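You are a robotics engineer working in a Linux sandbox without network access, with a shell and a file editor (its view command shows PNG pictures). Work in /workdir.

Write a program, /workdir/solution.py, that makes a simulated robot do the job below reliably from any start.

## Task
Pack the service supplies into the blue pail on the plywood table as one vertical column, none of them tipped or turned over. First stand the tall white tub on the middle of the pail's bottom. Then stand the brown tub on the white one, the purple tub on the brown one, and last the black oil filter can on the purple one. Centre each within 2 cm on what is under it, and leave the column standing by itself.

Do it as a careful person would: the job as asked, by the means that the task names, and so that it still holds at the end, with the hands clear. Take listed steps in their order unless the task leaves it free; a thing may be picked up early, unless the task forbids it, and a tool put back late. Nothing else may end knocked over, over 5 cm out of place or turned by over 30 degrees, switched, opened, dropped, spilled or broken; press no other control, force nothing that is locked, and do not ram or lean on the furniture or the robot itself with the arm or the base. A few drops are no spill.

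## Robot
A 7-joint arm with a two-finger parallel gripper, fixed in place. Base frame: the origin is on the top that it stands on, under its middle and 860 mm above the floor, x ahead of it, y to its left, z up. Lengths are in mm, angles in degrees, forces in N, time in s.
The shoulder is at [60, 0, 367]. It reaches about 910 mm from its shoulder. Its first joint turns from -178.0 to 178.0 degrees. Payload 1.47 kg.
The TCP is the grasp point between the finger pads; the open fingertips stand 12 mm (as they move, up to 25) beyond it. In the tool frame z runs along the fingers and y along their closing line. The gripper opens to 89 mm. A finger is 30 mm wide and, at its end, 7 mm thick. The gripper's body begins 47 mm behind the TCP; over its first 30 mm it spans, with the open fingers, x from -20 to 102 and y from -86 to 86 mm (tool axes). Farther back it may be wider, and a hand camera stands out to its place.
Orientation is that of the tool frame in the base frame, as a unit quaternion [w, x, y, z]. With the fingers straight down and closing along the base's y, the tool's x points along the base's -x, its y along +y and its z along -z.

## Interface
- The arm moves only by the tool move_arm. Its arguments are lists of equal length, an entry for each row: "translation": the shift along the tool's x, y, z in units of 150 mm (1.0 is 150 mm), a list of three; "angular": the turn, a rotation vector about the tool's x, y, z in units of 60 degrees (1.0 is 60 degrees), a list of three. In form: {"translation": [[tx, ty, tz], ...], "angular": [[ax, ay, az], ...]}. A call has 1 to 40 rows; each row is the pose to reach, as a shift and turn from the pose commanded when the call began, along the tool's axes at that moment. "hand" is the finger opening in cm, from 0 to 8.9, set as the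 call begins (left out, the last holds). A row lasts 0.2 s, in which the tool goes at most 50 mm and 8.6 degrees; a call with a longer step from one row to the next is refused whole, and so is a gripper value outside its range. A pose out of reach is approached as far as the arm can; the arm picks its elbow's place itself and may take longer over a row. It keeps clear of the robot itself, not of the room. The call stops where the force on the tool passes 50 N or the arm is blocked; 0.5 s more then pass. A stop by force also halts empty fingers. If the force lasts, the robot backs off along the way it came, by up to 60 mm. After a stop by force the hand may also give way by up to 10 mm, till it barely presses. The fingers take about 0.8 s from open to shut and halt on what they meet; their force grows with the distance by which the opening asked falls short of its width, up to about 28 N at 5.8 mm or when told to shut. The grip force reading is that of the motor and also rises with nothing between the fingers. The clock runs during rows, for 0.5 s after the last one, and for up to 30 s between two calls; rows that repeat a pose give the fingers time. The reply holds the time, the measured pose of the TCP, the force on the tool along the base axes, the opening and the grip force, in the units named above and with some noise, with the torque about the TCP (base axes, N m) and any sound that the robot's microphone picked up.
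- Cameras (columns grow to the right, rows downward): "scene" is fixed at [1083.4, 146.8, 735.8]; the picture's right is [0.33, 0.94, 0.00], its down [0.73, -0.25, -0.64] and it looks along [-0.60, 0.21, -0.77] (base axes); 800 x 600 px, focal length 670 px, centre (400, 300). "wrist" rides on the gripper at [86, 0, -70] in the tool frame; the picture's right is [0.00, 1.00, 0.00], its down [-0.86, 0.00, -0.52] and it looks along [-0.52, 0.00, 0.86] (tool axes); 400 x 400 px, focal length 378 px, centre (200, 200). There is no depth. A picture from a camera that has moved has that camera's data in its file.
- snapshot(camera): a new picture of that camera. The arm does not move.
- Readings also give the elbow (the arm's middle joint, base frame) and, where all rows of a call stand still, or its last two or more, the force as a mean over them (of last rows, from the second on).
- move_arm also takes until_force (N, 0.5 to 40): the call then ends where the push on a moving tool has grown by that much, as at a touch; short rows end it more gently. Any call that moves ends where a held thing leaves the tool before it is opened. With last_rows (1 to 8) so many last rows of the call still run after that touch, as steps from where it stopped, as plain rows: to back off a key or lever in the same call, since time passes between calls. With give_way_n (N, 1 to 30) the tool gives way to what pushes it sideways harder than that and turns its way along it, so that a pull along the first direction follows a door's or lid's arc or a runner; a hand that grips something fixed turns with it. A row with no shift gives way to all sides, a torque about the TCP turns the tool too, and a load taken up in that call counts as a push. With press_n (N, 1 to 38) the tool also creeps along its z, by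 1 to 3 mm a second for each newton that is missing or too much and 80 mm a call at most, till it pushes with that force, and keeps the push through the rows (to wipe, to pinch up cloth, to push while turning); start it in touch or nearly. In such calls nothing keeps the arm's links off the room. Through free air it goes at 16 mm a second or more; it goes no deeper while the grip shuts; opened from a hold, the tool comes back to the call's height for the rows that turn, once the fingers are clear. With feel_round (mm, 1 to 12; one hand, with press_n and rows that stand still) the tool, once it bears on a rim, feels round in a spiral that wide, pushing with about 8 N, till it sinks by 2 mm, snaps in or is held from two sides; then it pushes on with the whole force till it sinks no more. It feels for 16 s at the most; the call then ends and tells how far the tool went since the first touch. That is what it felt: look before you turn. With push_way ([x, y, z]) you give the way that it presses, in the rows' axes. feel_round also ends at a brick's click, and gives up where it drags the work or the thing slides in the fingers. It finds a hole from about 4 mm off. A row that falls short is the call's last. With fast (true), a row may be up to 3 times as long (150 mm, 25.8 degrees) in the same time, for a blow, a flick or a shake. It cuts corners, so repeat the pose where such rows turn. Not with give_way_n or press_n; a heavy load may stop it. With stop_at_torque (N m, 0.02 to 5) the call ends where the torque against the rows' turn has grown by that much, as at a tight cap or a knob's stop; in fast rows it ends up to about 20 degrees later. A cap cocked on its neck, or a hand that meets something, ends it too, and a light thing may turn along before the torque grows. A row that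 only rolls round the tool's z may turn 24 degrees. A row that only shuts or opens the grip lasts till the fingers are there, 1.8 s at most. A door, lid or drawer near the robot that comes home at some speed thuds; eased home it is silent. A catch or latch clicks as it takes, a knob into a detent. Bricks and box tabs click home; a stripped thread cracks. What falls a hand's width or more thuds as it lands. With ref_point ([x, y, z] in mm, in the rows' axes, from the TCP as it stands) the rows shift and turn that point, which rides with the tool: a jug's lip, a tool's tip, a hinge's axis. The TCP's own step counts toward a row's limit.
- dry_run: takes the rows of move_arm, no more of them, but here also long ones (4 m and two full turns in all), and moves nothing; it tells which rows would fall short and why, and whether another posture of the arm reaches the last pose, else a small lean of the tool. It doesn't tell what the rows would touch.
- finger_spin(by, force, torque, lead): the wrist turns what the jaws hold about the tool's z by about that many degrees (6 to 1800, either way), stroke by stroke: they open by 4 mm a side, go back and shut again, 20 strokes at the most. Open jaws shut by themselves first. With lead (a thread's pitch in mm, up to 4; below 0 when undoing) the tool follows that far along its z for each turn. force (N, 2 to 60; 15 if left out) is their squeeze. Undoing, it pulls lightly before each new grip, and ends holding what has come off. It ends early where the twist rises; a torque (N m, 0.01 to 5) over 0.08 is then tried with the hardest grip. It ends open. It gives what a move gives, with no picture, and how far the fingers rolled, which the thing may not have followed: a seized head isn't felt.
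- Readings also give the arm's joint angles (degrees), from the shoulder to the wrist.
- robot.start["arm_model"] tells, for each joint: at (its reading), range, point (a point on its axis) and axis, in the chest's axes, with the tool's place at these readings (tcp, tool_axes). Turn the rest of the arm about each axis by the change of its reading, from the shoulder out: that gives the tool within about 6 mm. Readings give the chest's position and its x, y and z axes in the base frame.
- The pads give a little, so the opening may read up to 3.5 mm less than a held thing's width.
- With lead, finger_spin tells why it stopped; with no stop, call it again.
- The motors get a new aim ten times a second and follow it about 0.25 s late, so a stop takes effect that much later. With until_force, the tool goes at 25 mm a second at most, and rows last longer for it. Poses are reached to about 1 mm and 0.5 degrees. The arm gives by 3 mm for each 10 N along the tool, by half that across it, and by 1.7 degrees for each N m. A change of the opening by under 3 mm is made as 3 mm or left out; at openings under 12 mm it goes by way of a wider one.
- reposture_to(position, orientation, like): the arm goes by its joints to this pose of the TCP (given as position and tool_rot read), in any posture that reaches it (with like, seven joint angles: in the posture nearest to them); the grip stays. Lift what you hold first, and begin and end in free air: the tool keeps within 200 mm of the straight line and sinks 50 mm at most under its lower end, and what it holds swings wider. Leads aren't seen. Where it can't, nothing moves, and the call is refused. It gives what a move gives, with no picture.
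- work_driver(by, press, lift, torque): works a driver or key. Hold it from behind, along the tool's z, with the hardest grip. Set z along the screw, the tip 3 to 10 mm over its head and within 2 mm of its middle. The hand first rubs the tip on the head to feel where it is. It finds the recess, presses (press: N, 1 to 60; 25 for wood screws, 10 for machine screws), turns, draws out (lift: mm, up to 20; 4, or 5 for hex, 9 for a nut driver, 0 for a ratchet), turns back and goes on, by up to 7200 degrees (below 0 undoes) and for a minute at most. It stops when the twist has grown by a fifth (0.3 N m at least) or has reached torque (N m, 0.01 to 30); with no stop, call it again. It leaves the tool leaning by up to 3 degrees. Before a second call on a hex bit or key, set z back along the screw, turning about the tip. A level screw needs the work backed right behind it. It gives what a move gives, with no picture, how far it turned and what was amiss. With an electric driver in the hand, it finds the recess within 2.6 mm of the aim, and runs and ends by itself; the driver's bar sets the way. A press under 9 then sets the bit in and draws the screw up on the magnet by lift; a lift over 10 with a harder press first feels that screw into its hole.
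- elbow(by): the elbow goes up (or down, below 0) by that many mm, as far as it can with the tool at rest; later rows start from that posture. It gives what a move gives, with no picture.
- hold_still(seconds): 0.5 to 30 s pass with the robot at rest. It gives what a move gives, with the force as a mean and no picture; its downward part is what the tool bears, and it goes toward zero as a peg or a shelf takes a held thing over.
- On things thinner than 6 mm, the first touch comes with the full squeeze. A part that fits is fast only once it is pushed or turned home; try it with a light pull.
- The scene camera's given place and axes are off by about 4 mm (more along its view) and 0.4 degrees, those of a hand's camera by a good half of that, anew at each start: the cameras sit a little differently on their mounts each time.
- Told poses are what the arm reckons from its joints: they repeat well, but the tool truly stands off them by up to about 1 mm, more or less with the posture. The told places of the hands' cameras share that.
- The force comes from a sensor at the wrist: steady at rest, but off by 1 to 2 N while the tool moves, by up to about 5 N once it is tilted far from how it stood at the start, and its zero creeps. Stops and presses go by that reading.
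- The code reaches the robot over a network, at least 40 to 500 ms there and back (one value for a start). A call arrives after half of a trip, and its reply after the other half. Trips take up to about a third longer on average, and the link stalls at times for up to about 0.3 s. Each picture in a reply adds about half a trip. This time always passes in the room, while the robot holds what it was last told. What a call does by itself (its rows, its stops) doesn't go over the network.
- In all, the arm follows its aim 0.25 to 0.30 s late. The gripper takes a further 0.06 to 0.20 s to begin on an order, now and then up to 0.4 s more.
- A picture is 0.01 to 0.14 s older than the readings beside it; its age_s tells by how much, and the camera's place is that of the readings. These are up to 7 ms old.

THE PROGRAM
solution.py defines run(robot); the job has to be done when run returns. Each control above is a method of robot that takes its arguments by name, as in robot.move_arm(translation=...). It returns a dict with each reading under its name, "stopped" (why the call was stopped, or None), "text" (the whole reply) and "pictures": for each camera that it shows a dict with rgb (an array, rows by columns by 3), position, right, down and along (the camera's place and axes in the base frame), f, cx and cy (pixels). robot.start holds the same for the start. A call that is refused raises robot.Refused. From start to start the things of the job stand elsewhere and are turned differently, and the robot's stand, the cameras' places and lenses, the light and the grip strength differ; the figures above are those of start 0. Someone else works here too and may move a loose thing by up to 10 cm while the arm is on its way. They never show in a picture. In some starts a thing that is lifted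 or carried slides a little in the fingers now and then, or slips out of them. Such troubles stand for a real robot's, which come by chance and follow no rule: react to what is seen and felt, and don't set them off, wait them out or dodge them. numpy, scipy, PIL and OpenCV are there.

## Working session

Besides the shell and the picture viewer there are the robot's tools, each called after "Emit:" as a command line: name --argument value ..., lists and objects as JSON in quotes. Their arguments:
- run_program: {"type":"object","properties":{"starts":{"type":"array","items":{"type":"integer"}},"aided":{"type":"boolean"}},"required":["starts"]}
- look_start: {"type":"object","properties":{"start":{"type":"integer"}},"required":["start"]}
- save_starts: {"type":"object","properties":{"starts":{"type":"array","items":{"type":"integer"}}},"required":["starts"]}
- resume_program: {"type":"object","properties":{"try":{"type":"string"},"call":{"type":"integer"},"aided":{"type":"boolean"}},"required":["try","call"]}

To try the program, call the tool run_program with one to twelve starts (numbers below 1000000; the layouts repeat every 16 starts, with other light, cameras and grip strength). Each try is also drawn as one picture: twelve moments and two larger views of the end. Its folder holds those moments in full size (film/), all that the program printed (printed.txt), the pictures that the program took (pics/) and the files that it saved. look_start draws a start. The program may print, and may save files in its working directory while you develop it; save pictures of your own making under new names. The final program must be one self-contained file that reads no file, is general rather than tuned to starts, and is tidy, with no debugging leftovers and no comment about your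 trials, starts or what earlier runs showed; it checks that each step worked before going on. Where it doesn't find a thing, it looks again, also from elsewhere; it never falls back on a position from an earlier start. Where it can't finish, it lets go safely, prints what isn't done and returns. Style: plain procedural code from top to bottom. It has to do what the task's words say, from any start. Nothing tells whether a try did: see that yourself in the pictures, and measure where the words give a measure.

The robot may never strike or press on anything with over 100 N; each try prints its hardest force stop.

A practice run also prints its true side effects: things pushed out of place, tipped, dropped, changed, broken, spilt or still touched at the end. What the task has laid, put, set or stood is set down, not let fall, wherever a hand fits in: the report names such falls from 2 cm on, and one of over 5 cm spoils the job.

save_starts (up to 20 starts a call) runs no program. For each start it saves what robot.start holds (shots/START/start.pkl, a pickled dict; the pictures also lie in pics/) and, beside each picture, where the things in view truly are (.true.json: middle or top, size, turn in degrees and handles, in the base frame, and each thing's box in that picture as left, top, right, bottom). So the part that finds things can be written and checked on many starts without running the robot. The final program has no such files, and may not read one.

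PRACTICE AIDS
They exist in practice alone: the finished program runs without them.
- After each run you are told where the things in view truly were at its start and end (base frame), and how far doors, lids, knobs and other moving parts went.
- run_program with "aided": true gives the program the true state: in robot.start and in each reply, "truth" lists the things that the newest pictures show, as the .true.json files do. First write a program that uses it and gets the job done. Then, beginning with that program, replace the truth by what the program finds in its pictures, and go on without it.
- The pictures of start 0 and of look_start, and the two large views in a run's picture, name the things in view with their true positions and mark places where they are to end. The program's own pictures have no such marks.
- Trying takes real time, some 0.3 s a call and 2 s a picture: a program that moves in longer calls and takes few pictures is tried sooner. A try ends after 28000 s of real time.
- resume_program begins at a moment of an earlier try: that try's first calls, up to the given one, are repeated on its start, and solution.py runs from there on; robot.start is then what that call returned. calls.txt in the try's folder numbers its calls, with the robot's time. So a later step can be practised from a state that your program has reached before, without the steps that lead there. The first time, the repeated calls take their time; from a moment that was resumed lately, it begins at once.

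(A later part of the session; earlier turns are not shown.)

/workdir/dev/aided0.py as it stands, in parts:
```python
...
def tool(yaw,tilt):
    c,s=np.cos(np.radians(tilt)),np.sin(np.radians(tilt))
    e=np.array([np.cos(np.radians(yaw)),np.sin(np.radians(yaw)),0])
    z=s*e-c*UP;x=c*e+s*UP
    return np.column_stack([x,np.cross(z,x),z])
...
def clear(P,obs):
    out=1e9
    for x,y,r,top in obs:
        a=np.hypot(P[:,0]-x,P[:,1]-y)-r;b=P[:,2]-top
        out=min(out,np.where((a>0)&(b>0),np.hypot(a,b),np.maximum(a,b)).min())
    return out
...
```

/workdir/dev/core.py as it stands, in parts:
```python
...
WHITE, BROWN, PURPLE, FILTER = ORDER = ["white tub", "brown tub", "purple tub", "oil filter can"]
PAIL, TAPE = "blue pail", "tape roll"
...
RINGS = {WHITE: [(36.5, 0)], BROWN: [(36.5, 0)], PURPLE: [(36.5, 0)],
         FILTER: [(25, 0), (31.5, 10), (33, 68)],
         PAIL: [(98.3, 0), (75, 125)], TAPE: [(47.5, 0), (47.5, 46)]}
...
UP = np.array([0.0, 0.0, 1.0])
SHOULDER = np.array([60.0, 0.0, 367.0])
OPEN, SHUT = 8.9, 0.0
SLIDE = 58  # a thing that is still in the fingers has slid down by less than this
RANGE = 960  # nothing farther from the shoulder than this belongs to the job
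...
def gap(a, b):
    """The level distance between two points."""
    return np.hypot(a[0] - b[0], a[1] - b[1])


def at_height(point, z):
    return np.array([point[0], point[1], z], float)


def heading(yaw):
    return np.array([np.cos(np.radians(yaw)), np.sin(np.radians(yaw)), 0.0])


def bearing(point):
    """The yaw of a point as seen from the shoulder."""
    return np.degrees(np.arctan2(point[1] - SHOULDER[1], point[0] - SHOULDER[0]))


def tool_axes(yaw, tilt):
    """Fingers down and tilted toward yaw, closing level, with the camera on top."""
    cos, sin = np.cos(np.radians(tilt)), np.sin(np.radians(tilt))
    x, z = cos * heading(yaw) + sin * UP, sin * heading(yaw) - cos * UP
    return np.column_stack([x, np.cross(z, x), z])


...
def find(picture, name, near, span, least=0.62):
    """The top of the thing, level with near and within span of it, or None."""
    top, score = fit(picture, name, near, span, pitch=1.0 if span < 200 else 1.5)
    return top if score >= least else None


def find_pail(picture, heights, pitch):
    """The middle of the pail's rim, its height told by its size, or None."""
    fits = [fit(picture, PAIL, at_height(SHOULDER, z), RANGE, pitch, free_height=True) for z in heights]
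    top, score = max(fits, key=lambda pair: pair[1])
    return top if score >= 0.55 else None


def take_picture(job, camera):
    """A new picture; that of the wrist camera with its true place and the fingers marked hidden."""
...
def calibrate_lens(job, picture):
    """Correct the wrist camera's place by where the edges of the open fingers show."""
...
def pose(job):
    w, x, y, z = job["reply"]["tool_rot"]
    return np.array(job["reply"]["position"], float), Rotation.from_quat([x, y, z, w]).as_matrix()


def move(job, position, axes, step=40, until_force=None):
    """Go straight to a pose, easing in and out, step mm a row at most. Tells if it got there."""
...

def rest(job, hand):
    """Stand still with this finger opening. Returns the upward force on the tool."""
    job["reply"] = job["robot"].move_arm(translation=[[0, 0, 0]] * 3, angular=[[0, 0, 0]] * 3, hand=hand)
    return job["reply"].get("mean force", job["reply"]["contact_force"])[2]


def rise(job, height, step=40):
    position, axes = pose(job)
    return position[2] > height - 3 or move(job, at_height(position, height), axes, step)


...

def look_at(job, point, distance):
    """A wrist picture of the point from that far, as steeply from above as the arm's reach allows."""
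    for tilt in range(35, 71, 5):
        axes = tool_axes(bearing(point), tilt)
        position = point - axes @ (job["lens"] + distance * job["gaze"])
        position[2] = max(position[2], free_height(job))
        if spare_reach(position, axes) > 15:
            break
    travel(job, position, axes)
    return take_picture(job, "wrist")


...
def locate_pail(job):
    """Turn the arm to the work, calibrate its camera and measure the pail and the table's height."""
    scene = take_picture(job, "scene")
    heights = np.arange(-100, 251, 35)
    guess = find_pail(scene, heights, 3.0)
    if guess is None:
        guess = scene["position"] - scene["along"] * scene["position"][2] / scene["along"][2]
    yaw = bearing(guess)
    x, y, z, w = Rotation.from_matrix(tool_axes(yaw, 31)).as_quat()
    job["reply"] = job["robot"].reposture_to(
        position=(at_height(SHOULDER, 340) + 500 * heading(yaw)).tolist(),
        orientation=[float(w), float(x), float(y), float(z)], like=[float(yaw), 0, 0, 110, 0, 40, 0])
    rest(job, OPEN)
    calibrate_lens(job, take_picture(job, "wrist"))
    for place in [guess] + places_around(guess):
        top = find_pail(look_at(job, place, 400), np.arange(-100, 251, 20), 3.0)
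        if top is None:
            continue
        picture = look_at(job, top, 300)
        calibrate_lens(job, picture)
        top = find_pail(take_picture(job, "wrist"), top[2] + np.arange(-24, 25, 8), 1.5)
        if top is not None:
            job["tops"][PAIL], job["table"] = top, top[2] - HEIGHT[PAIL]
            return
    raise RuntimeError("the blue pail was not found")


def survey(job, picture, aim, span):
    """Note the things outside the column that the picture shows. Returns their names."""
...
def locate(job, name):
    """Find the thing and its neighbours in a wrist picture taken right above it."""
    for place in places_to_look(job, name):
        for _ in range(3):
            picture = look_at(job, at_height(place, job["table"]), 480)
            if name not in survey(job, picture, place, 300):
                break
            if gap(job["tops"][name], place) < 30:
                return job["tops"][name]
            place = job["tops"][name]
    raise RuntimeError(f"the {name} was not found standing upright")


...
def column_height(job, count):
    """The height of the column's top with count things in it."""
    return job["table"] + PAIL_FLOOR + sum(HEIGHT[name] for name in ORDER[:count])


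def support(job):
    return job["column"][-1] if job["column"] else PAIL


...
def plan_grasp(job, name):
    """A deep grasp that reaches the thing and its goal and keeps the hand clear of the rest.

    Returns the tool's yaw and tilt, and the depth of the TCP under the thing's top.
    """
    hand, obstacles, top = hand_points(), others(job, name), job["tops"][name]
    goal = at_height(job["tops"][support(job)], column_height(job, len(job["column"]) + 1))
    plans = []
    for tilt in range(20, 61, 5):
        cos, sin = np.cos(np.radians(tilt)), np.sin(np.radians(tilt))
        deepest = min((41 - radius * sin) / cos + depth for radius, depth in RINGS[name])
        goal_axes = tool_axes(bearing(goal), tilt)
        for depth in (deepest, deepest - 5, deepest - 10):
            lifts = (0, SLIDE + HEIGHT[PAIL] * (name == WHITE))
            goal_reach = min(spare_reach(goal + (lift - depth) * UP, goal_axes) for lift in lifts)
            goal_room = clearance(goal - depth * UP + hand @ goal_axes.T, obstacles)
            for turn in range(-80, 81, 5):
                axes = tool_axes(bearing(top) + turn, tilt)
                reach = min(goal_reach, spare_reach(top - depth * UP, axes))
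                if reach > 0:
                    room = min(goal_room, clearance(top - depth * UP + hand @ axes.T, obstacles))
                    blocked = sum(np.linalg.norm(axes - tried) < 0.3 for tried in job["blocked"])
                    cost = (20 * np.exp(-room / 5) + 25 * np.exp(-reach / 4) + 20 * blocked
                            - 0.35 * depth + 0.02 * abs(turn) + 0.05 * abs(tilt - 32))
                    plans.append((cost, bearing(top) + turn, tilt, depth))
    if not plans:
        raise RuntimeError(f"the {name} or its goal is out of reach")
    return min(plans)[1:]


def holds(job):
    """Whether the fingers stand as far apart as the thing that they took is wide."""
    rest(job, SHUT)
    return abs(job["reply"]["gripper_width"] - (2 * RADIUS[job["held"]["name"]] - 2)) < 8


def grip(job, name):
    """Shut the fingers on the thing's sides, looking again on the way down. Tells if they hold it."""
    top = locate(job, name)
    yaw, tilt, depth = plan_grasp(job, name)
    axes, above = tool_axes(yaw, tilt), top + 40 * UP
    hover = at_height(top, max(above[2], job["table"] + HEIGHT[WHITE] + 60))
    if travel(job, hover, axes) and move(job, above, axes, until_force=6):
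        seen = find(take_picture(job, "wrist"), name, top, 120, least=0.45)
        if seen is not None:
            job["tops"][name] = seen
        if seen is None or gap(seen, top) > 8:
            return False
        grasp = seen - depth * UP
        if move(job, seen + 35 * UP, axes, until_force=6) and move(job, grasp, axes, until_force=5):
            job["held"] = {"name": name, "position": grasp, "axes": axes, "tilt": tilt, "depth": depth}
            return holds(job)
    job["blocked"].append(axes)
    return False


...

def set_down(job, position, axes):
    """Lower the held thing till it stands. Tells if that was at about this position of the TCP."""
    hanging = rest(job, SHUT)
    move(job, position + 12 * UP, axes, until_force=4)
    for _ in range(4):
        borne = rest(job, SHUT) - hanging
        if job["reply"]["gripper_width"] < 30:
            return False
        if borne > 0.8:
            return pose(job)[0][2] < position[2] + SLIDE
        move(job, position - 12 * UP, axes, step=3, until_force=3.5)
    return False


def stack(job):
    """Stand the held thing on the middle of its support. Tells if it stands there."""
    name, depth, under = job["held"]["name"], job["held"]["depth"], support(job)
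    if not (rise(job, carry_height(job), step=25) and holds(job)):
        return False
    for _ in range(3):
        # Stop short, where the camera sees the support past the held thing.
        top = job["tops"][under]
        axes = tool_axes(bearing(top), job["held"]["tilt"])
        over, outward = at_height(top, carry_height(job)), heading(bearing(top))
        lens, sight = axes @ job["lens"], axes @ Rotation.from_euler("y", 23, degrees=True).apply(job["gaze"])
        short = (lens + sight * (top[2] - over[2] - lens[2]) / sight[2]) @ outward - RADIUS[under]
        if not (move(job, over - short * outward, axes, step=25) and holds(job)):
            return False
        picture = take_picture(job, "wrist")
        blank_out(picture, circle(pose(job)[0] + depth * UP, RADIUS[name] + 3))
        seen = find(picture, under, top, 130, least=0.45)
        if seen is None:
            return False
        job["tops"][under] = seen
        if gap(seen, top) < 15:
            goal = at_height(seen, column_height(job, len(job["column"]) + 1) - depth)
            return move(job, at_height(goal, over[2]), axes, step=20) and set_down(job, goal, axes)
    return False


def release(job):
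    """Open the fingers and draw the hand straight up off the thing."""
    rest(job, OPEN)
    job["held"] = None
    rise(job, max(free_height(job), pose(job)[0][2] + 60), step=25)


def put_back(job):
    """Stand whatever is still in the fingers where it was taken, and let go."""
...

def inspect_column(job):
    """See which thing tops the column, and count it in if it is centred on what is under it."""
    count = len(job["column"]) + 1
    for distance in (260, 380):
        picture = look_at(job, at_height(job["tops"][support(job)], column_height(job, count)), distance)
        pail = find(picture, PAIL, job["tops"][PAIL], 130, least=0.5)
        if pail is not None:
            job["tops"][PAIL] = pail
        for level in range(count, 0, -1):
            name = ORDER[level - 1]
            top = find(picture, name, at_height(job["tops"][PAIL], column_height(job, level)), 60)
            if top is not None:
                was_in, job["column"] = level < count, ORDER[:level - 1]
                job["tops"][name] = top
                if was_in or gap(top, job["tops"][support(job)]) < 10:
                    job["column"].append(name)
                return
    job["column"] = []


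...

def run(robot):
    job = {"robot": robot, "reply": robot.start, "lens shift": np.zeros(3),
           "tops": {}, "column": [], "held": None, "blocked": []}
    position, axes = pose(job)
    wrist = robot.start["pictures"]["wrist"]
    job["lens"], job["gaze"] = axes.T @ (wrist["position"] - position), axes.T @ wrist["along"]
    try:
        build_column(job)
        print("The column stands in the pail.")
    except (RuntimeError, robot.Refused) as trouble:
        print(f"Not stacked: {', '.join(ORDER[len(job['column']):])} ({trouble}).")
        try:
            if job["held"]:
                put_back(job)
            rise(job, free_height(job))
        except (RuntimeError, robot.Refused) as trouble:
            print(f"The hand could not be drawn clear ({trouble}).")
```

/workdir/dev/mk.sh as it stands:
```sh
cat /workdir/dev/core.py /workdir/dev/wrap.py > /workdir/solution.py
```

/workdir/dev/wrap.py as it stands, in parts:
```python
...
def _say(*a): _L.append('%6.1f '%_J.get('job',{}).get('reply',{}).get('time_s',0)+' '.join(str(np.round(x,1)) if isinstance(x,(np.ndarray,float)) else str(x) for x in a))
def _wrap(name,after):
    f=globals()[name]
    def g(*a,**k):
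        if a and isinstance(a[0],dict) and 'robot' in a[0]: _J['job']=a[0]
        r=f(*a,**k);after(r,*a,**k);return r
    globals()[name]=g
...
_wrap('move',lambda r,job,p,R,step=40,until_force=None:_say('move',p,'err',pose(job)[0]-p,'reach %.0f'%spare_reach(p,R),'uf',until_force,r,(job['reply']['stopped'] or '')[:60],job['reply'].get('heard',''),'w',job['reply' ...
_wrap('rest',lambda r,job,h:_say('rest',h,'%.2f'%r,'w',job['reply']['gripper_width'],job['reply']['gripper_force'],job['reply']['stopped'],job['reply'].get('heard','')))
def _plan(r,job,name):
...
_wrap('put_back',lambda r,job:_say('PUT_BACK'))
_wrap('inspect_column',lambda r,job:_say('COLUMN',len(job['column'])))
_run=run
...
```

Emit:
run_program --starts '[16,17,18,19,20,21,22,23,24,25,26,31]'

```text
start 16: the program ran to its end; ended at 315 s after 144 calls; force stops 0; side effects: none; picture: runs/007_start16/film.png
truly, at the start (base frame, mm): tire talc tub middle [653.0, 362.0, 7.0], turned -141.0 degrees; blue pail top [797.0, 281.0, -56.0], turned -135.0 degrees; copper paste tub middle [636.0, 490.0, -23.0], turned -52.0 degrees; metal polish tub middle [520.0, 588.0, -28.0], turned -41.0 degrees; oil filter middle [509.0, 381.0, -24.0], turned 139.0 degrees
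truly, at the end (base frame, mm): tire talc tub middle [797.0, 282.0, 10.0], turned -146.0 degrees; copper paste tub middle [796.0, 282.0, 113.0], turned -72.0 degrees; metal polish tub middle [796.0, 282.0, 181.0], turned -72.0 degrees; oil filter middle [796.0, 283.0, 248.0], turned 121.0 degrees; pail bail middle [770.0, 224.0, 15.0], turned to -0.0 degrees (shut 0.0, open 236.0)
truly, parts that move: pail bail turns from 0 (shut) to 236 (open) degrees: -0 at the start, -0 to -0 on the way, -0 at the end; degreaser spray bottle trigger turns from 0 (shut) to 24 (open) degrees: -0 at the start, -0 to -0 on the way, -0 at the end
The column stands in the pail.
fails: ['222.8 STACK False'] slid ['1', '0', '1', '1', '1', '-1']

start 17: the program ran to its end; ended at 252 s after 144 calls; force stops 0; side effects: none; picture: runs/007_start17/film.png
truly, at the start (base frame, mm): tire talc tub middle [581.0, 334.0, 7.0], turned -89.0 degrees; copper paste tub middle [674.0, 420.0, -23.0], turned -39.0 degrees; metal polish tub middle [535.0, 559.0, -28.0], turned 100.0 degrees; oil filter middle [426.0, 454.0, -24.0], turned -41.0 degrees
truly, at the end (base frame, mm): tire talc tub middle [796.0, 281.0, 10.0], turned -100.0 degrees; copper paste tub middle [797.0, 281.0, 113.0], turned -24.0 degrees; metal polish tub middle [795.0, 280.0, 181.0], turned 50.0 degrees; oil filter middle [795.0, 281.0, 248.0], turned -72.0 degrees; pail bail middle [770.0, 224.0, 15.0], turned to -0.0 degrees (shut 0.0, open 236.0)
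truly, parts that move: pail bail turns from 0 (shut) to 236 (open) degrees: -0 at the start, -0 to -0 on the way, -0 at the end; degreaser spray bottle trigger turns from 0 (shut) to 24 (open) degrees: -0 at the start, -0 to -0 on the way, -0 at the end
The column stands in the pail.
fails: ['75.1 STACK False', '130.9 GRIP purple tub False', '157.5 STACK False'] slid ['1', '9', '33', '1']

start 18: the program ran to its end; ended at 419 s after 234 calls; force stops 0; side effects: none; picture: runs/007_start18/film.png
truly, at the start (base frame, mm): tire talc tub middle [622.0, 331.0, 7.0], turned -144.0 degrees; copper paste tub middle [650.0, 453.0, -23.0], turned 131.0 degrees; metal polish tub middle [414.0, 486.0, -28.0], turned 76.0 degrees; oil filter middle [537.0, 429.0, -24.0], turned -56.0 degrees
truly, at the end (base frame, mm): tire talc tub middle [797.0, 280.0, 10.0], turned -154.0 degrees; copper paste tub middle [796.0, 279.0, 113.0], turned 115.0 degrees; metal polish tub middle [797.0, 279.0, 181.0], turned 43.0 degrees; oil filter middle [796.0, 279.0, 248.0], turned -78.0 degrees; pail bail middle [770.0, 224.0, 15.0], turned to -0.0 degrees (shut 0.0, open 236.0)
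truly, parts that move: pail bail turns from 0 (shut) to 236 (open) degrees: -0 at the start, -0 to -0 on the way, -0 at the end
The column stands in the pail.
fails: ['97.1 STACK False', '173.7 STACK False', '250.3 STACK False'] slid ['0', '0', '0', '-0', '-0', '1', '1', '0', '1', '1']

start 19: the program ran to its end; ended at 194 s after 113 calls; force stops 0; side effects: none; picture: runs/007_start19/film.png
truly, at the start (base frame, mm): tire talc tub middle [555.0, 373.0, 7.0], turned -96.0 degrees; blue pail top [797.0, 281.0, -56.0], turned -135.0 degrees; copper paste tub middle [707.0, 443.0, -23.0], turned 29.0 degrees; metal polish tub middle [573.0, 535.0, -28.0], turned 37.0 degrees; oil filter middle [502.0, 472.0, -24.0], turned -42.0 degrees
truly, at the end (base frame, mm): tire talc tub middle [798.0, 282.0, 10.0], turned -114.0 degrees; copper paste tub middle [797.0, 283.0, 113.0], turned 40.0 degrees; metal polish tub middle [797.0, 284.0, 181.0], turned 12.0 degrees; oil filter middle [797.0, 285.0, 248.0], turned -68.0 degrees; pail bail middle [770.0, 224.0, 15.0], turned to -0.0 degrees (shut 0.0, open 236.0)
truly, parts that move: pail bail turns from 0 (shut) to 236 (open) degrees: -0 at the start, -0 to -0 on the way, -0 at the end
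The column stands in the pail.
fails: [] slid ['5', '-1', '-0', '0']

start 20: the program ran to its end; ended at 215 s after 105 calls; force stops 0; side effects: none; picture: runs/007_start20/film.png
truly, at the start (base frame, mm): tire talc tub middle [636.0, 361.0, 7.0], turned -37.0 degrees; blue pail top [797.0, 281.0, -56.0], turned -135.0 degrees; copper paste tub middle [726.0, 443.0, -23.0], turned -172.0 degrees; metal polish tub middle [559.0, 536.0, -28.0], turned -28.0 degrees; oil filter middle [445.0, 432.0, -24.0], turned 49.0 degrees
truly, at the end (base frame, mm): tire talc tub middle [797.0, 283.0, 10.0], turned -48.0 degrees; copper paste tub middle [798.0, 284.0, 113.0], turned -159.0 degrees; metal polish tub middle [799.0, 285.0, 181.0], turned -54.0 degrees; oil filter middle [798.0, 286.0, 248.0], turned 22.0 degrees; pail bail middle [770.0, 224.0, 15.0], turned to -0.0 degrees (shut 0.0, open 236.0)
truly, parts that move: pail bail turns from 0 (shut) to 236 (open) degrees: -0 at the start, -0 to -0 on the way, -0 at the end
The column stands in the pail.
fails: [] slid ['-0', '-0', '1', '-0']

start 21: the program ran to its end; ended at 206 s after 107 calls; force stops 0; side effects: none; picture: runs/007_start21/film.png
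truly, at the start (base frame, mm): tire talc tub middle [645.0, 334.0, 7.0], turned 39.0 degrees; copper paste tub middle [704.0, 484.0, -23.0], turned -150.0 degrees; metal polish tub middle [567.0, 593.0, -28.0], turned -62.0 degrees; oil filter middle [559.0, 432.0, -24.0], turned 11.0 degrees
truly, at the end (base frame, mm): tire talc tub middle [835.0, 317.0, 10.0], turned 32.0 degrees; copper paste tub middle [836.0, 317.0, 113.0], turned -171.0 degrees; metal polish tub middle [837.0, 317.0, 181.0], turned -89.0 degrees; oil filter middle [838.0, 317.0, 248.0], turned -7.0 degrees; pail bail middle [805.0, 259.0, 15.0], turned to -0.0 degrees (shut 0.0, open 236.0); small pail middle [832.0, 316.0, 3.0], turned -135.0 degrees
truly, parts that move: pail bail turns from 0 (shut) to 236 (open) degrees: -0 at the start, -0 to -0 on the way, -0 at the end; degreaser spray bottle trigger turns from 0 (shut) to 24 (open) degrees: -0 at the start, -0 to -0 on the way, -0 at the end
The column stands in the pail.
fails: [] slid ['1', '-0', '0', '0']

start 22: the program ran to its end; ended at 243 s after 122 calls; force stops 0; side effects: none; picture: runs/007_start22/film.png
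truly, at the start (base frame, mm): tire talc tub middle [575.0, 346.0, 7.0], turned -29.0 degrees; copper paste tub middle [718.0, 436.0, -23.0], turned -41.0 degrees; metal polish tub middle [611.0, 518.0, -28.0], turned -73.0 degrees; oil filter middle [430.0, 530.0, -24.0], turned 82.0 degrees
truly, at the end (base frame, mm): tire talc tub middle [797.0, 281.0, 10.0], turned -54.0 degrees; copper paste tub middle [796.0, 281.0, 113.0], turned -25.0 degrees; metal polish tub middle [796.0, 281.0, 181.0], turned -84.0 degrees; oil filter middle [796.0, 280.0, 248.0], turned 47.0 degrees; pail bail middle [770.0, 224.0, 15.0], turned to -0.0 degrees (shut 0.0, open 236.0)
truly, parts that move: pail bail turns from 0 (shut) to 236 (open) degrees: -0 at the start, -0 to -0 on the way, -0 at the end; degreaser spray bottle trigger turns from 0 (shut) to 24 (open) degrees: -0 at the start, -0 to -0 on the way, -0 at the end
The column stands in the pail.
fails: ['131.2 STACK False'] slid ['3', '1', '6', '-1']

start 23: the program ran to its end; ended at 282 s after 152 calls; force stops 0; side effects: none; picture: runs/007_start23/film.png
truly, at the start (base frame, mm): tire talc tub middle [556.0, 334.0, 7.0], turned 51.0 degrees; blue pail top [797.0, 281.0, -56.0], turned -135.0 degrees; copper paste tub middle [608.0, 481.0, -23.0], turned -80.0 degrees; metal polish tub middle [530.0, 588.0, -28.0], turned -60.0 degrees; oil filter middle [423.0, 502.0, -24.0], turned 72.0 degrees
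truly, at the end (base frame, mm): tire talc tub middle [798.0, 282.0, 10.0], turned 37.0 degrees; copper paste tub middle [797.0, 283.0, 113.0], turned -101.0 degrees; metal polish tub middle [796.0, 284.0, 181.0], turned -90.0 degrees; oil filter middle [795.0, 285.0, 248.0], turned 39.0 degrees; pail bail middle [770.0, 224.0, 15.0], turned to -0.0 degrees (shut 0.0, open 236.0)
truly, parts that move: pail bail turns from 0 (shut) to 236 (open) degrees: -0 at the start, -0 to -0 on the way, -0 at the end; degreaser spray bottle trigger turns from 0 (shut) to 24 (open) degrees: -0 at the start, -0 to -0 on the way, -0 at the end
The column stands in the pail.
fails: ['105.7 STACK False'] slid ['0', '1', '1', '0', '-0', '1']

start 24: the program ran to its end; ended at 199 s after 112 calls; force stops 0; side effects: none; picture: runs/007_start24/film.png
truly, at the start (base frame, mm): tire talc tub middle [613.0, 316.0, 7.0], turned 74.0 degrees; blue pail top [797.0, 281.0, -56.0], turned -135.0 degrees; copper paste tub middle [686.0, 487.0, -23.0], turned -49.0 degrees; metal polish tub middle [523.0, 605.0, -28.0], turned -143.0 degrees; oil filter middle [411.0, 491.0, -24.0], turned 56.0 degrees
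truly, at the end (base frame, mm): tire talc tub middle [799.0, 281.0, 10.0], turned 65.0 degrees; copper paste tub middle [800.0, 282.0, 113.0], turned -65.0 degrees; metal polish tub middle [800.0, 282.0, 181.0], turned -174.0 degrees; oil filter middle [801.0, 282.0, 248.0], turned 22.0 degrees; pail bail middle [770.0, 224.0, 15.0], turned to -0.0 degrees (shut 0.0, open 236.0)
truly, parts that move: pail bail turns from 0 (shut) to 236 (open) degrees: -0 at the start, -0 to -0 on the way, -0 at the end; degreaser spray bottle trigger turns from 0 (shut) to 24 (open) degrees: -0 at the start, -0 to -0 on the way, -0 at the end
The column stands in the pail.
fails: [] slid ['4', '1', '32', '1']

start 25: the program ran to its end; ended at 288 s after 155 calls; force stops 0; side effects: none; picture: runs/007_start25/film.png
truly, at the start (base frame, mm): tire talc tub middle [650.0, 354.0, 7.0], turned -179.0 degrees; blue pail top [797.0, 281.0, -56.0], turned -135.0 degrees; copper paste tub middle [518.0, 602.0, -23.0], turned 65.0 degrees; metal polish tub middle [665.0, 491.0, -28.0], turned -134.0 degrees; oil filter middle [567.0, 426.0, -24.0], turned -139.0 degrees
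truly, at the end (base frame, mm): tire talc tub middle [796.0, 281.0, 10.0], turned 176.0 degrees; copper paste tub middle [795.0, 281.0, 113.0], turned 32.0 degrees; metal polish tub middle [794.0, 281.0, 181.0], turned -152.0 degrees; oil filter middle [793.0, 281.0, 248.0], turned -159.0 degrees; pail bail middle [770.0, 224.0, 15.0], turned to -0.0 degrees (shut 0.0, open 236.0)
truly, parts that move: pail bail turns from 0 (shut) to 236 (open) degrees: -0 at the start, -0 to -0 on the way, -0 at the end; degreaser spray bottle trigger turns from 0 (shut) to 24 (open) degrees: -0 at the start, -0 to -0 on the way, -0 at the end
The column stands in the pail.
fails: ['73.9 GRIP brown tub False', '121.1 STACK False'] slid ['1', '-1', '-1', '0', '0', '-0']

start 26: the program ran to its end; ended at 193 s after 111 calls; force stops 0; side effects: none; picture: runs/007_start26/film.png
truly, at the start (base frame, mm): tire talc tub middle [621.0, 369.0, 7.0], turned -45.0 degrees; blue pail top [797.0, 281.0, -56.0], turned -135.0 degrees; copper paste tub middle [689.0, 472.0, -23.0], turned 100.0 degrees; metal polish tub middle [568.0, 552.0, -28.0], turned -156.0 degrees; oil filter middle [520.0, 408.0, -24.0], turned -57.0 degrees; pail bail middle [770.0, 224.0, 15.0], turned to -0.0 degrees (shut 0.0, open 236.0); small pail middle [797.0, 281.0, 3.0], turned -135.0 degrees
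truly, at the end (base frame, mm): tire talc tub middle [797.0, 281.0, 10.0], turned -61.0 degrees; copper paste tub middle [797.0, 281.0, 113.0], turned 84.0 degrees; metal polish tub middle [798.0, 281.0, 181.0], turned 177.0 degrees; oil filter middle [797.0, 281.0, 248.0], turned -78.0 degrees; pail bail middle [770.0, 224.0, 15.0], turned to -0.0 degrees (shut 0.0, open 236.0)
truly, parts that move: pail bail turns from 0 (shut) to 236 (open) degrees: -0 at the start, -0 to -0 on the way, -0 at the end
The column stands in the pail.
fails: ['20.2 GRIP white tub False'] slid ['1', '-0', '0', '-0']

start 31: the program ran to its end; ended at 291 s after 142 calls; force stops 0; side effects: none; picture: runs/007_start31/film.png
truly, at the start (base frame, mm): tire talc tub middle [714.0, -200.0, 7.0], turned -55.0 degrees; blue pail top [762.0, -365.0, -56.0], turned 180.0 degrees; copper paste tub middle [834.0, -222.0, -23.0], turned -85.0 degrees; metal polish tub middle [800.0, -63.0, -28.0], turned 102.0 degrees; oil filter middle [689.0, -52.0, -24.0], turned -164.0 degrees
truly, at the end (base frame, mm): tire talc tub middle [762.0, -365.0, 10.0], turned -66.0 degrees; copper paste tub middle [761.0, -367.0, 113.0], turned -72.0 degrees; metal polish tub middle [759.0, -367.0, 181.0], turned 79.0 degrees; oil filter middle [758.0, -367.0, 248.0], turned 173.0 degrees; pail bail middle [702.0, -386.0, 15.0], turned to -0.0 degrees (shut 0.0, open 236.0)
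truly, parts that move: pail bail turns from 0 (shut) to 236 (open) degrees: -0 at the start, -0 to -0 on the way, -0 at the end
The column stands in the pail.
fails: ['203.5 STACK False'] slid ['1', '-0', '1', '0', '0', '-0']
```

```bash
cd /workdir; for s in 16 17 18 22 23 25 26 31; do echo == $s; grep -B4 -E "STACK False|GRIP.*False" runs/007_start$s/dev.txt | grep -vE "rest" | cut -c1-170; done
```

```text
== 16
 219.6 move [794.9 283.2 239.2] err [ 0.4 -0.  12.8] reach 46 uf 3.5 False stopped in row 4: the force on the tool changed by as much a  w 66.0 F [0.6, -1.5, -1.6]
 222.8 move [794.9 283.2 239.2] err [ 0.3  0.1 12.6] reach 46 uf 3.5 False stopped in row 4: the force on the tool changed by as much a  w 66.0 F [1.2, -1.5, 0.0]
 222.8 SET False oil filter can slid 1
 222.8 STACK False
== 17
  71.4 move [675.7 420.6 -13.3] err [ 0.4 -0.3 -0.1] reach 39 uf 5 True   w 88.4 F [0.9, 0.5, 0.5]
  73.0 GRIP brown tub True
  75.1 move [676.  420.6 181.7] err [  -0.3    0.2 -105.8] reach 67 uf None False stopped in row 7: the held thing left the tool; the commande  w 0.0 F [0.8, 0.3, 0.4]
  75.1 STACK False
--
 126.7 move [535.7 560.3 134.9] err [-0.6  0.3  0.3] reach 83 uf None True   w 88.7 F [1.1, 0.5, 0.1]
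 130.9 move [535.7 560.3  44.9] err [0.7 0.4 0.2] reach 69 uf 6 True   w 88.7 F [1.0, 0.8, 0.1]
 130.9 PIC 18 wrist
 130.9   fit 18 purple tub span 120 [548.8 617.8   4.9] 0.86
 130.9 GRIP purple tub False
--
 148.2 GRIP purple tub True
 152.5 move [548.  617.4 248.4] err [ 1.   0.3 -0.1] reach 61 uf None True   w 72.7 F [1.4, 1.0, -1.7]
 157.5 move [707.3 247.9 248.4] err [-76.  176.    0.2] reach 155 uf None False stopped in row 14: the held thing left the tool; the command thud w 0.0 F [1.4, 1.1, 0.3]
 157.5 STACK False
== 18
  94.1 move [797.2 279.6 110.1] err [ 0.   0.4 12.7] reach 27 uf 3.5 False stopped in row 4: the force on the tool changed by as much a  w 73.3 F [0.2, -0.3, -1.5]
  97.1 move [797.2 279.6 110.1] err [ 0.3  0.2 12.4] reach 27 uf 3.5 False stopped in row 4: the force on the tool changed by as much a  w 73.3 F [0.1, 0.2, -1.6]
  97.1 SET False brown tub slid 0
  97.1 STACK False
--
 171.1 move [797.2 279.6 110.1] err [ 0.7  0.1 12. ] reach 27 uf 3.5 False stopped in row 4: the force on the tool changed by as much a  w 73.3 F [0.0, -0.3, -1.9]
 173.7 move [797.2 279.6 110.1] err [ 0.3 -0.4 11.9] reach 27 uf 3.5 False stopped in row 4: the force on the tool changed by as much a  w 73.3 F [-0.1, 0.1, -1.6]
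 173.7 SET False brown tub slid -0
 173.7 STACK False
--
 247.6 move [797.7 279.6 110.1] err [-0.1  0.3 13.4] reach 27 uf 3.5 False stopped in row 4: the force on the tool changed by as much a  w 73.3 F [-0.1, 0.0, -1.2]
 250.3 move [797.7 279.6 110.1] err [ 0.2 -0.1 13.3] reach 27 uf 3.5 False stopped in row 4: the force on the tool changed by as much a  w 73.3 F [-0.3, -0.2, -1.5]
 250.3 SET False brown tub slid 1
 250.3 STACK False
== 22
 126.2 move [611.3 518.4 -24.7] err [ 0.2 -0.4 -0.1] reach 29 uf 5 True   w 88.8 F [0.8, -0.3, 0.1]
 128.1 GRIP purple tub True
 131.2 move [611.4 517.9 243.3] err [ 1.000e-01  8.000e-01 -1.016e+02] reach 60 uf None False stopped in row 11: the held thing left the tool; the command  w 0.0 F [0.6, 
 131.2 STACK False
== 23
 103.0 move [797.5 283.2 110.9] err [-0.6 -0.2 12.6] reach 26 uf 3.5 False stopped in row 4: the force on the tool changed by as much a  w 73.2 F [0.1, 0.2, -0.6]
 105.7 move [797.5 283.2 110.9] err [ 0.3  0.3 12.7] reach 26 uf 3.5 False stopped in row 4: the force on the tool changed by as much a  w 73.2 F [0.4, -0.5, -1.1]
 105.7 SET False brown tub slid 1
 105.7 STACK False
== 25
  70.0 move [519.3 602.2 133.4] err [ 0.1 -0.5 -0.3] reach 60 uf None True   w 88.8 F [0.1, 0.1, -0.3]
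  73.9 move [519.3 602.2  53.4] err [-0.4  0.1  0.3] reach 49 uf 6 True   w 88.8 F [0.2, 0.0, 0.0]
  73.9 PIC 13 wrist
  73.9   fit 13 brown tub span 120 [507.3 554.2  13.4] 0.58
  73.9 GRIP brown tub False
--
 118.3 move [796.4 281.3 110.2] err [ 0.6  0.4 11.2] reach 28 uf 3.5 False stopped in row 4: the force on the tool changed by as much a  w 72.0 F [0.1, 0.1, -1.1]
 121.1 move [796.4 281.3 110.2] err [ 0.5  0.7 11.2] reach 28 uf 3.5 False stopped in row 4: the force on the tool changed by as much a  w 72.0 F [0.2, -0.4, -0.8]
 121.1 SET False brown tub slid -1
 121.1 STACK False
== 26
  18.8 move [622.1 368.1 132.7] err [-1.1  1.7  0.3] reach 146 uf None True   w 88.8 F [0.8, 0.3, 0.6]
  20.2 move [622.1 368.1 112.7] err [0.4 0.  0.5] reach 143 uf 6 True   w 88.8 F [1.1, 0.3, 1.0]
  20.2 PIC 7 wrist
  20.2   fit 7 white tub span 120 [602.9 419.3  72.7] 0.77
  20.2 GRIP white tub False
== 31
 200.6 move [ 758.4 -367.4  240. ] err [-0.1 -0.2 12.4] reach 44 uf 3.5 False stopped in row 4: the force on the tool changed by as much a  w 66.0 F [0.2, -0.4, -1.7]
 203.5 move [ 758.4 -367.4  240. ] err [ 0.6  0.2 12.4] reach 44 uf 3.5 False stopped in row 4: the force on the tool changed by as much a  w 66.0 F [-0.1, -0.4, -0.3]
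 203.5 SET False oil filter can slid 0
 203.5 STACK False
```

```bash
cd /workdir; cat > dev/scores.py <<'E'
import re,glob,sys,numpy as np
S={}
for f in sum([glob.glob(p+'/dev.txt') for p in sys.argv[1:]],[]):
    L=open(f).read().split('\n');cam=''
    for i,l in enumerate(L):
        if 'PIC' in l: cam=l.split()[-1]
        m=re.search(r'fit (\d+) (.*?) span (\d+) \[(.*?)\] (\S+)',l)
        if m and cam=='wrist': S.setdefault((m[2],int(m[3])),[]).append((float(m[5]),f.split('/')[-2][9:]+':'+m[1]))
        if 'lens' in l: S.setdefault(('lens',0),[]).append((np.abs(np.array(l.split('[')[1][:-1].split(),float)).max(),''))
for k in sorted(S):
    v=sorted(S[k]);a=np.array([x[0] for x in v])
    print(k,len(v),np.histogram(a,[-1,.01,.3,.4,.5,.6,.7,.8,.9,1,20])[0],[f'{x[1]}={x[0]}' for x in v if .3<x[0]<.72][:4] if k[0] not in('tape roll','blue pail') or k[1]==130 else '')
E
python3 dev/scores.py 'runs/006*' 'runs/007*'; grep -h "find_pail" runs/007*/dev.txt | awk 'NR%3==0' | cut -c20-; sed -n '/157.5 STACK/,/GRIP/p' runs/007_start17/dev.txt | cut -c1-130 | head -40
```

```text
('blue pail', 30) 108 [58  7 16  6  7  5  3  6  0  0] 
('blue pail', 130) 93 [ 0  0  0  0  0  0 91  1  1  0] []
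('blue pail', 300) 95 [52 11  9 13  7  3  0  0  0  0] 
('brown tub', 20) 5 [0 0 0 3 2 0 0 0 0 0] ['11:15=0.41', '13:16=0.47', '4:13=0.47', '15:16=0.52']
('brown tub', 30) 35 [ 2  0  0  0  0  2 17 14  0  0] ['11:7=0.66', '22:10=0.67', '31:10=0.7', '4:11=0.7']
('brown tub', 60) 23 [ 5  0  0  0  0  0  0  0 18  0] []
('brown tub', 120) 24 [ 0  0  0  0  1  0  5 17  1  0] ['25:13=0.58']
('brown tub', 130) 17 [ 0  0  0  0  0  0  1  2 14  0] []
('brown tub', 300) 22 [ 0  0  1  2  2  0 10  7  0  0] ['21:6=0.34', '23:7=0.4', '25:8=0.43', '25:7=0.52']
('lens', 0) 34 [ 0  1  0  1  0  0  0  1  0 31] ['=0.4']
('oil filter can', 20) 9 [0 0 0 0 0 0 8 1 0 0] ['4:26=0.71']
('oil filter can', 30) 73 [ 1  1  2  0  0  2  4 49 14  0] ['17:11=0.32', '15:27=0.34', '25:12=0.67', '23:16=0.69']
('oil filter can', 60) 19 [ 2  0  0  0  0  0  0 17  0  0] []
('oil filter can', 120) 23 [ 0  0  0  0  0  0  1 19  3  0] []
('oil filter can', 300) 39 [ 0  1 12  5  2  2  0 13  4  0] ['19:6=0.33', '24:6=0.33', '4:11=0.34', '17:13=0.35']
('purple tub', 20) 7 [0 0 0 4 3 0 0 0 0 0] ['11:20=0.46', '14:23=0.46', '4:18=0.49', '4:21=0.49']
('purple tub', 30) 45 [ 2  0  0  1  5  1  0 36  0  0] ['21:7=0.42', '20:10=0.52', '25:7=0.52', '4:11=0.54']
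('purple tub', 60) 20 [ 1  0  0  0  0  0  0  0 19  0] []
('purple tub', 120) 23 [ 0  0  0  1  0  0  0 14  8  0] ['14:19=0.44']
('purple tub', 130) 19 [ 0  0  0  0  0  0  0 12  7  0] []
('purple tub', 300) 47 [19  0  1  2  5  1  2 15  2  0] ['21:7=0.41', '24:10=0.49', '20:10=0.52', '25:7=0.54']
('tape roll', 30) 64 [ 6  4  0  1  4  4  7  9 29  0] 
('tape roll', 300) 61 [ 1 23  7  1  9  6  1  0 13  0] 
('white tub', 20) 7 [0 0 0 4 3 0 0 0 0 0] ['4:8=0.45', '14:9=0.46', '15:8=0.47', '11:10=0.48']
('white tub', 30) 9 [0 0 0 0 0 0 0 0 9 0] []
('white tub', 60) 22 [ 0  0  0  0  0  0  0  0 22  0] []
('white tub', 120) 20 [ 0  0  0  0  0  0  1 13  6  0] []
('white tub', 130) 22 [ 0  0  0  0  0  0  0  7 15  0] []
('white tub', 300) 22 [ 0  1  0  2  1  1  3  2 12  0] ['25:6=0.41', '11:6=0.43', '19:6=0.54', '23:6=0.6']
('white tub', 600) 2 [0 0 0 1 0 0 1 0 0 0] ['25:5=0.41']
4 [796.4 282.1  65.1]
4 [797.3 282.3  66.9]
4 [797.7 281.4  65.3]
4 [796.3 280.6  64.6]
4 [797.5 282.7  66.5]
4 [833.4 316.8  65. ]
4 [797.9 280.8  65.5]
4 [796.9 283.   66.1]
4 [799.3 282.   65.5]
4 [797.7 281.3  65.4]
4 [797.6 280.2  64.7]
4 [ 762.  -366.1   65.9]
 157.5 STACK False
 158.7 rest 0.0 0.13 w 0.0 20.3 None 
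 160.7 rest 8.9 0.16 w 88.7 0.0 None 
 162.1 move [631.3 423.9 308.5] err [0.4 0.1 0.8] reach 128 uf None True   w 88.7 F [1.3, 1.2, 0.3]
 162.1 PUT_BACK
 164.5 move [752.4 265.5 367.8] err [ 0.1 -0.5 -0.8] reach 85 uf None True   w 88.7 F [1.4, 1.1, 0.5]
 164.5 PIC 21 wrist
 164.5   fit 21 blue pail span 130 [796.8 282.3  66.9] 0.79
 164.5   fit 21 purple tub span 60 [796.8 282.3 214.9] 0.00
 164.5   fit 21 brown tub span 60 [796.5 282.1 151.9] 0.92
 164.5 COLUMN 2
 168.6 move [509.8 569.5 314.3] err [ 0.9  1.1 -0.8] reach 114 uf None True   w 88.7 F [1.4, 0.9, 0.3]
 168.6 PIC 22 wrist
 168.6   fit 22 tape roll span 30 [624.1 662.5 -12.1] 0.92
 168.6   fit 22 blue pail span 30 [796.8 282.3  66.9] 0.00
 168.6   fit 22 blue pail span 300 [548.4 617.8  66.9] 0.00
 168.6   fit 22 purple tub span 30 [548.4 617.8   4.9] 0.00
 168.6   fit 22 purple tub span 300 [618.7 459.1   4.9] 0.78
 168.6   fit 22 oil filter can span 30 [425.2 455.3  12.9] 0.70
 170.9 move [570.7 420.1 314.3] err [-0.1 -0.1 -0. ] reach 176 uf None True   w 88.7 F [1.5, 1.1, 0.0]
 170.9 PIC 23 wrist
 170.9   fit 23 tape roll span 30 [624.  663.8 -12.1] 0.91
 170.9   fit 23 blue pail span 30 [796.2 283.7  66.9] 0.39
 170.9   fit 23 blue pail span 300 [796.1 283.2  66.9] 0.39
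 170.9   fit 23 purple tub span 30 [618.  460.4   4.9] 0.89
 170.9   fit 23 oil filter can span 30 [425.2 455.5  12.9] 0.92
 170.9 PLAN purple tub turn 0 tilt 25 depth 28 room 69.8 reach 61
 173.0 move [618.  460.4 211.9] err [-0.7  0.2 -0.6] reach 95 uf None True   w 88.7 F [1.0, 0.8, 0.5]
 174.4 move [618.  460.4 134.9] err [ 0.4 -0.5  0.2] reach 94 uf None True   w 88.7 F [0.9, 0.5, 0.3]
 178.7 move [618.  460.4  44.9] err [0.6 0.3 0.7] reach 81 uf 6 True   w 88.7 F [0.8, 0.7, 0.6]
 178.7 PIC 24 wrist
 178.7   fit 24 purple tub span 120 [619.2 459.6   4.9] 0.90
 180.0 move [619.2 459.6  39.9] err [-0.2 -0.4 -0.8] reach 79 uf 6 True   w 88.7 F [0.9, 0.8, 0.3]
 183.1 move [619.2 459.6 -23.3] err [0.8 0.1 0.4] reach 61 uf 5 True   w 88.7 F [0.9, 0.8, 0.5]
 184.7 rest 0.0 0.72 w 73.3 25.7 None 
 184.7 GRIP purple tub True
```

```bash
cd /workdir/dev; python3 - <<'E'
s=open('core.py').read()
def rep(a,b):
    global s
    assert s.count(a)==1,(s.count(a),a)
    s=s.replace(a,b)
rep('''def rest(job, hand):
    """Stand still with this finger opening. Returns the upward force on the tool."""
    job["reply"] = job["robot"].move_arm(translation=[[0, 0, 0]] * 3, angular=[[0, 0, 0]] * 3, hand=hand)
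    return job["reply"].get("mean force", job["reply"]["contact_force"])[2]
''','''def set_fingers(job, opening):
    job["reply"] = job["robot"].move_arm(translation=[[0, 0, 0]] * 3, angular=[[0, 0, 0]] * 3, hand=opening)
''')
rep('''def look_at(job, point, distance):
    """A wrist picture of the point from that far, as steeply from above as the arm's reach allows."""
    for tilt in range(35, 71, 5):''','''def look_at(job, point, distance, least_tilt=STEEP):
    """A wrist picture of the point from that far, with the tool tilted more if the reach needs it."""
    for tilt in range(least_tilt, 71, 5):''')
rep('SLIDE = 58','STEEP, SLANTED = 35, 50  # tool tilts at which the wrist camera looks down, or in from the side\nSLIDE = 58')
rep('''    yaw = bearing(guess)
    x, y, z, w = Rotation.from_matrix(tool_axes(yaw, 31)).as_quat()
    job["reply"] = job["robot"].reposture_to(
        position=(at_height(SHOULDER, 340) + 500 * heading(yaw)).tolist(),
        orientation=[float(w), float(x), float(y), float(z)], like=[float(yaw), 0, 0, 110, 0, 40, 0])
    rest(job, OPEN)
    calibrate_lens(job, take_picture(job, "wrist"))
''','''    face(job, bearing(guess))
    set_fingers(job, OPEN)
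    calibrate_lens(job, take_picture(job, "wrist"))
''')
rep('''        picture = look_at(job, top, 300)
        calibrate_lens(job, picture)
        top = find_pail(take_picture(job, "wrist"), top[2] + np.arange(-24, 25, 8), 1.5)
''','''        picture = look_at(job, top, 300)
        top = find_pail(picture, top[2] + np.arange(-24, 25, 8), 1.5)
        calibrate_lens(job, picture)
''')
rep('''def look_at(''','''def face(job, yaw):
    """Bring the arm into a plain posture, elbow up, high over the table and turned to yaw."""
    orientation = np.roll(Rotation.from_matrix(tool_axes(yaw, 31)).as_quat(), 1).tolist()
    for reach, height in ((500, 340), (420, 420), (560, 440)):
        position = at_height(SHOULDER, height) + reach * heading(yaw)
        try:
            job["reply"] = job["robot"].reposture_to(position=position.tolist(), orientation=orientation,
                                                     like=[float(yaw), 0, 0, 110, 0, 40, 0])
            return
        except job["robot"].Refused:
            continue
    rise(job, 340)


def look_at(''')
rep('''        for _ in range(3):
            picture = look_at(job, at_height(place, job["table"]), 480)
            if name not in survey(job, picture, place, 300):
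                break
            if gap(job["tops"][name], place) < 30:
                return job["tops"][name]
            place = job["tops"][name]
''','''        for tilt in (STEEP, STEEP, SLANTED):
            picture = look_at(job, at_height(place, job["table"]), 480, tilt)
            if name in survey(job, picture, place, 300):
                if gap(job["tops"][name], place) < 30:
                    return job["tops"][name]
                place = job["tops"][name]
''')
rep("deepest = min((41 - radius * sin) / cos + depth for radius, depth in RINGS[name])","deepest = min((41 - RINGS[name][0][0] * sin) / cos, 32)  # keeps the top off the gripper's body")
rep('''    rest(job, SHUT)
    return abs(job''','''    return abs(job''')
rep('''        if seen is not None:
            job["tops"][name] = seen
        if seen is None or gap(seen, top) > 8:
            return False
        grasp = seen - depth * UP
        if move(job, seen + 35 * UP, axes, until_force=6) and move(job, grasp, axes, until_force=5):
            job["held"] = {"name": name, "position": grasp, "axes": axes, "tilt": tilt, "depth": depth}
            return holds(job)
''','''        if seen is not None:
            job["tops"][name], grasp = seen, seen - depth * UP
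            if gap(seen, top) > 8:
                return False  # it has been moved, so the grasp needs a new plan
            if move(job, seen + 35 * UP, axes, until_force=6) and move(job, grasp, axes, until_force=5):
                job["held"] = {"name": name, "position": grasp, "axes": axes, "tilt": tilt, "depth": depth}
                set_fingers(job, SHUT)
                return holds(job)
''')
a=s.index('def set_down');b=s.index('def stack')
s=s[:a]+'''def set_down(job, position, axes):
    """Lower the held thing till it goes no farther. Tells if that was at about this position of the TCP."""
    move(job, position + 12 * UP, axes, until_force=4)
    for _ in range(5):
        if not holds(job):
            return False
        height = pose(job)[0][2]
        if move(job, position - 12 * UP, axes, step=3, until_force=3.5):
            return False  # nothing bears it
        if height - pose(job)[0][2] < 1.5:
            return holds(job) and height < position[2] + SLIDE
    return False


'''+s[b:]
rep('''    rest(job, OPEN)
    job["held"] = None''','''    set_fingers(job, OPEN)
    job["held"] = None''')
rep('''    rest(job, SHUT)
    if job["reply"]["gripper_width"] > 30:''','''    set_fingers(job, SHUT)
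    if job["reply"]["gripper_width"] > 30:''')
a=s.index('def inspect_column');b=s.index('def run(')
s=s[:a]+'''def inspect_column(job, just_set):
    """See which thing tops the column. A new one counts if it was set down there and is centred."""
    count = len(job["column"]) + 1
    for distance, tilt in ((260, STEEP), (380, STEEP), (300, SLANTED)):
        picture = look_at(job, at_height(job["tops"][support(job)], column_height(job, count)), distance, tilt)
        pail = find(picture, PAIL, job["tops"][PAIL], 130, least=0.5)
        if pail is not None:
            job["tops"][PAIL] = pail
        for level in range(count, 0, -1):
            name = ORDER[level - 1]
            top = find(picture, name, at_height(job["tops"][PAIL], column_height(job, level)), 60)
            if top is not None:
                job["tops"][name], job["column"] = top, ORDER[:level - 1]
                if level < count or (just_set and gap(top, job["tops"][support(job)]) < 10):
                    job["column"].append(name)
                return
    job["column"] = []


def build_column(job):
    locate_pail(job)
    for _ in range(25):
        name = ORDER[len(job["column"])]
        if grip(job, name) and stack(job):
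            job["tops"][name] = at_height(pose(job)[0], column_height(job, len(job["column"]) + 1))
            job["blocked"] = []
            release(job)
            inspect_column(job, just_set=True)
        elif job["held"]:
            near_pail = gap(pose(job)[0], job["tops"][PAIL]) < 250
            put_back(job)
            if near_pail:
                inspect_column(job, just_set=False)
        if job["column"] == ORDER:
            return
    raise RuntimeError("too many attempts failed")


'''+s[b:]
open('core.py','w').write(s)
s=open('wrap.py').read()
rep('''_wrap('rest',lambda r,job,h:_say('rest',h,'%.2f'%r,''','''_wrap('set_fingers',lambda r,job,h:_say('fingers',h,''')
rep("_wrap('inspect_column',lambda r,job:","_wrap('inspect_column',lambda r,job,**k:")
open('wrap.py','w').write(s)
E
sh mk.sh; cd ..; python3 -c "import solution"; python3 -m pyflakes dev/core.py 2>&1 | head
```

```text
python3.13: No module named pyflakes
```

```bash
cd /workdir/dev; cat > faults.py <<'E'

# ================= FAULT INJECTION =================
_F={}
def _once(k):
    if k in _F: return False
    _F[k]=1;_say('FAULT',k);return True
_g,_sd,_tp,_fd,_r2=grip,set_down,take_picture,find,run
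def grip(job,name):
    r=_g(job,name)
    if r and _F['mode']=='pail' and name==WHITE and _once('pail'): job['tops'][PAIL]=job['tops'][PAIL]+[-50,60,0]
    if r and _F['mode']=='pail' and name==BROWN and _once('white'): job['tops'][WHITE]=job['tops'][WHITE]+[20,-70,0]
    if r and _F['mode']=='pail' and name==PURPLE and _once('unseen'): _F['blind']=BROWN
    return r
def find(p,name,*a,**k):
    if _F.get('blind')==name: _F['blind']=None;return None
    return _fd(p,name,*a,**k)
def set_down(job,p,R):
    n=job['held']['name']
    if _F['mode']=='off' and gap(p,job['tops'][PAIL])<40 and _once('off'+n):
        p=p+{WHITE:[15,3,0],BROWN:[0,-15,0],PURPLE:[-14,0,0],FILTER:[10,12,0]}[n];move(job,at_height(p,pose(job)[0][2]),R)
    if _F['mode']=='abort' and n==PURPLE and _once('abort'): raise RuntimeError('test')
    return _sd(job,p,R)
def take_picture(job,cam):
    p=_tp(job,cam)
    if cam=='scene' and _F['mode']=='blind': p['rgb']=p['rgb']*0+90
    return p
def run(robot):
    import os
    _F.clear();t=robot.start['truth'];t=t['things'] if isinstance(t,dict) else t
    w=[round(x['centre'][0]) for x in t if x['name']=='tire talc tub'][0]
    _F['mode']={653:'pail',581:'off',622:'blind',714:'blind',645:'off',142:'abort'}[w];print(_F['mode']);_r2(robot)
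E
cat core.py wrap.py faults.py > ../solution.py
```

```text
(no output)
```

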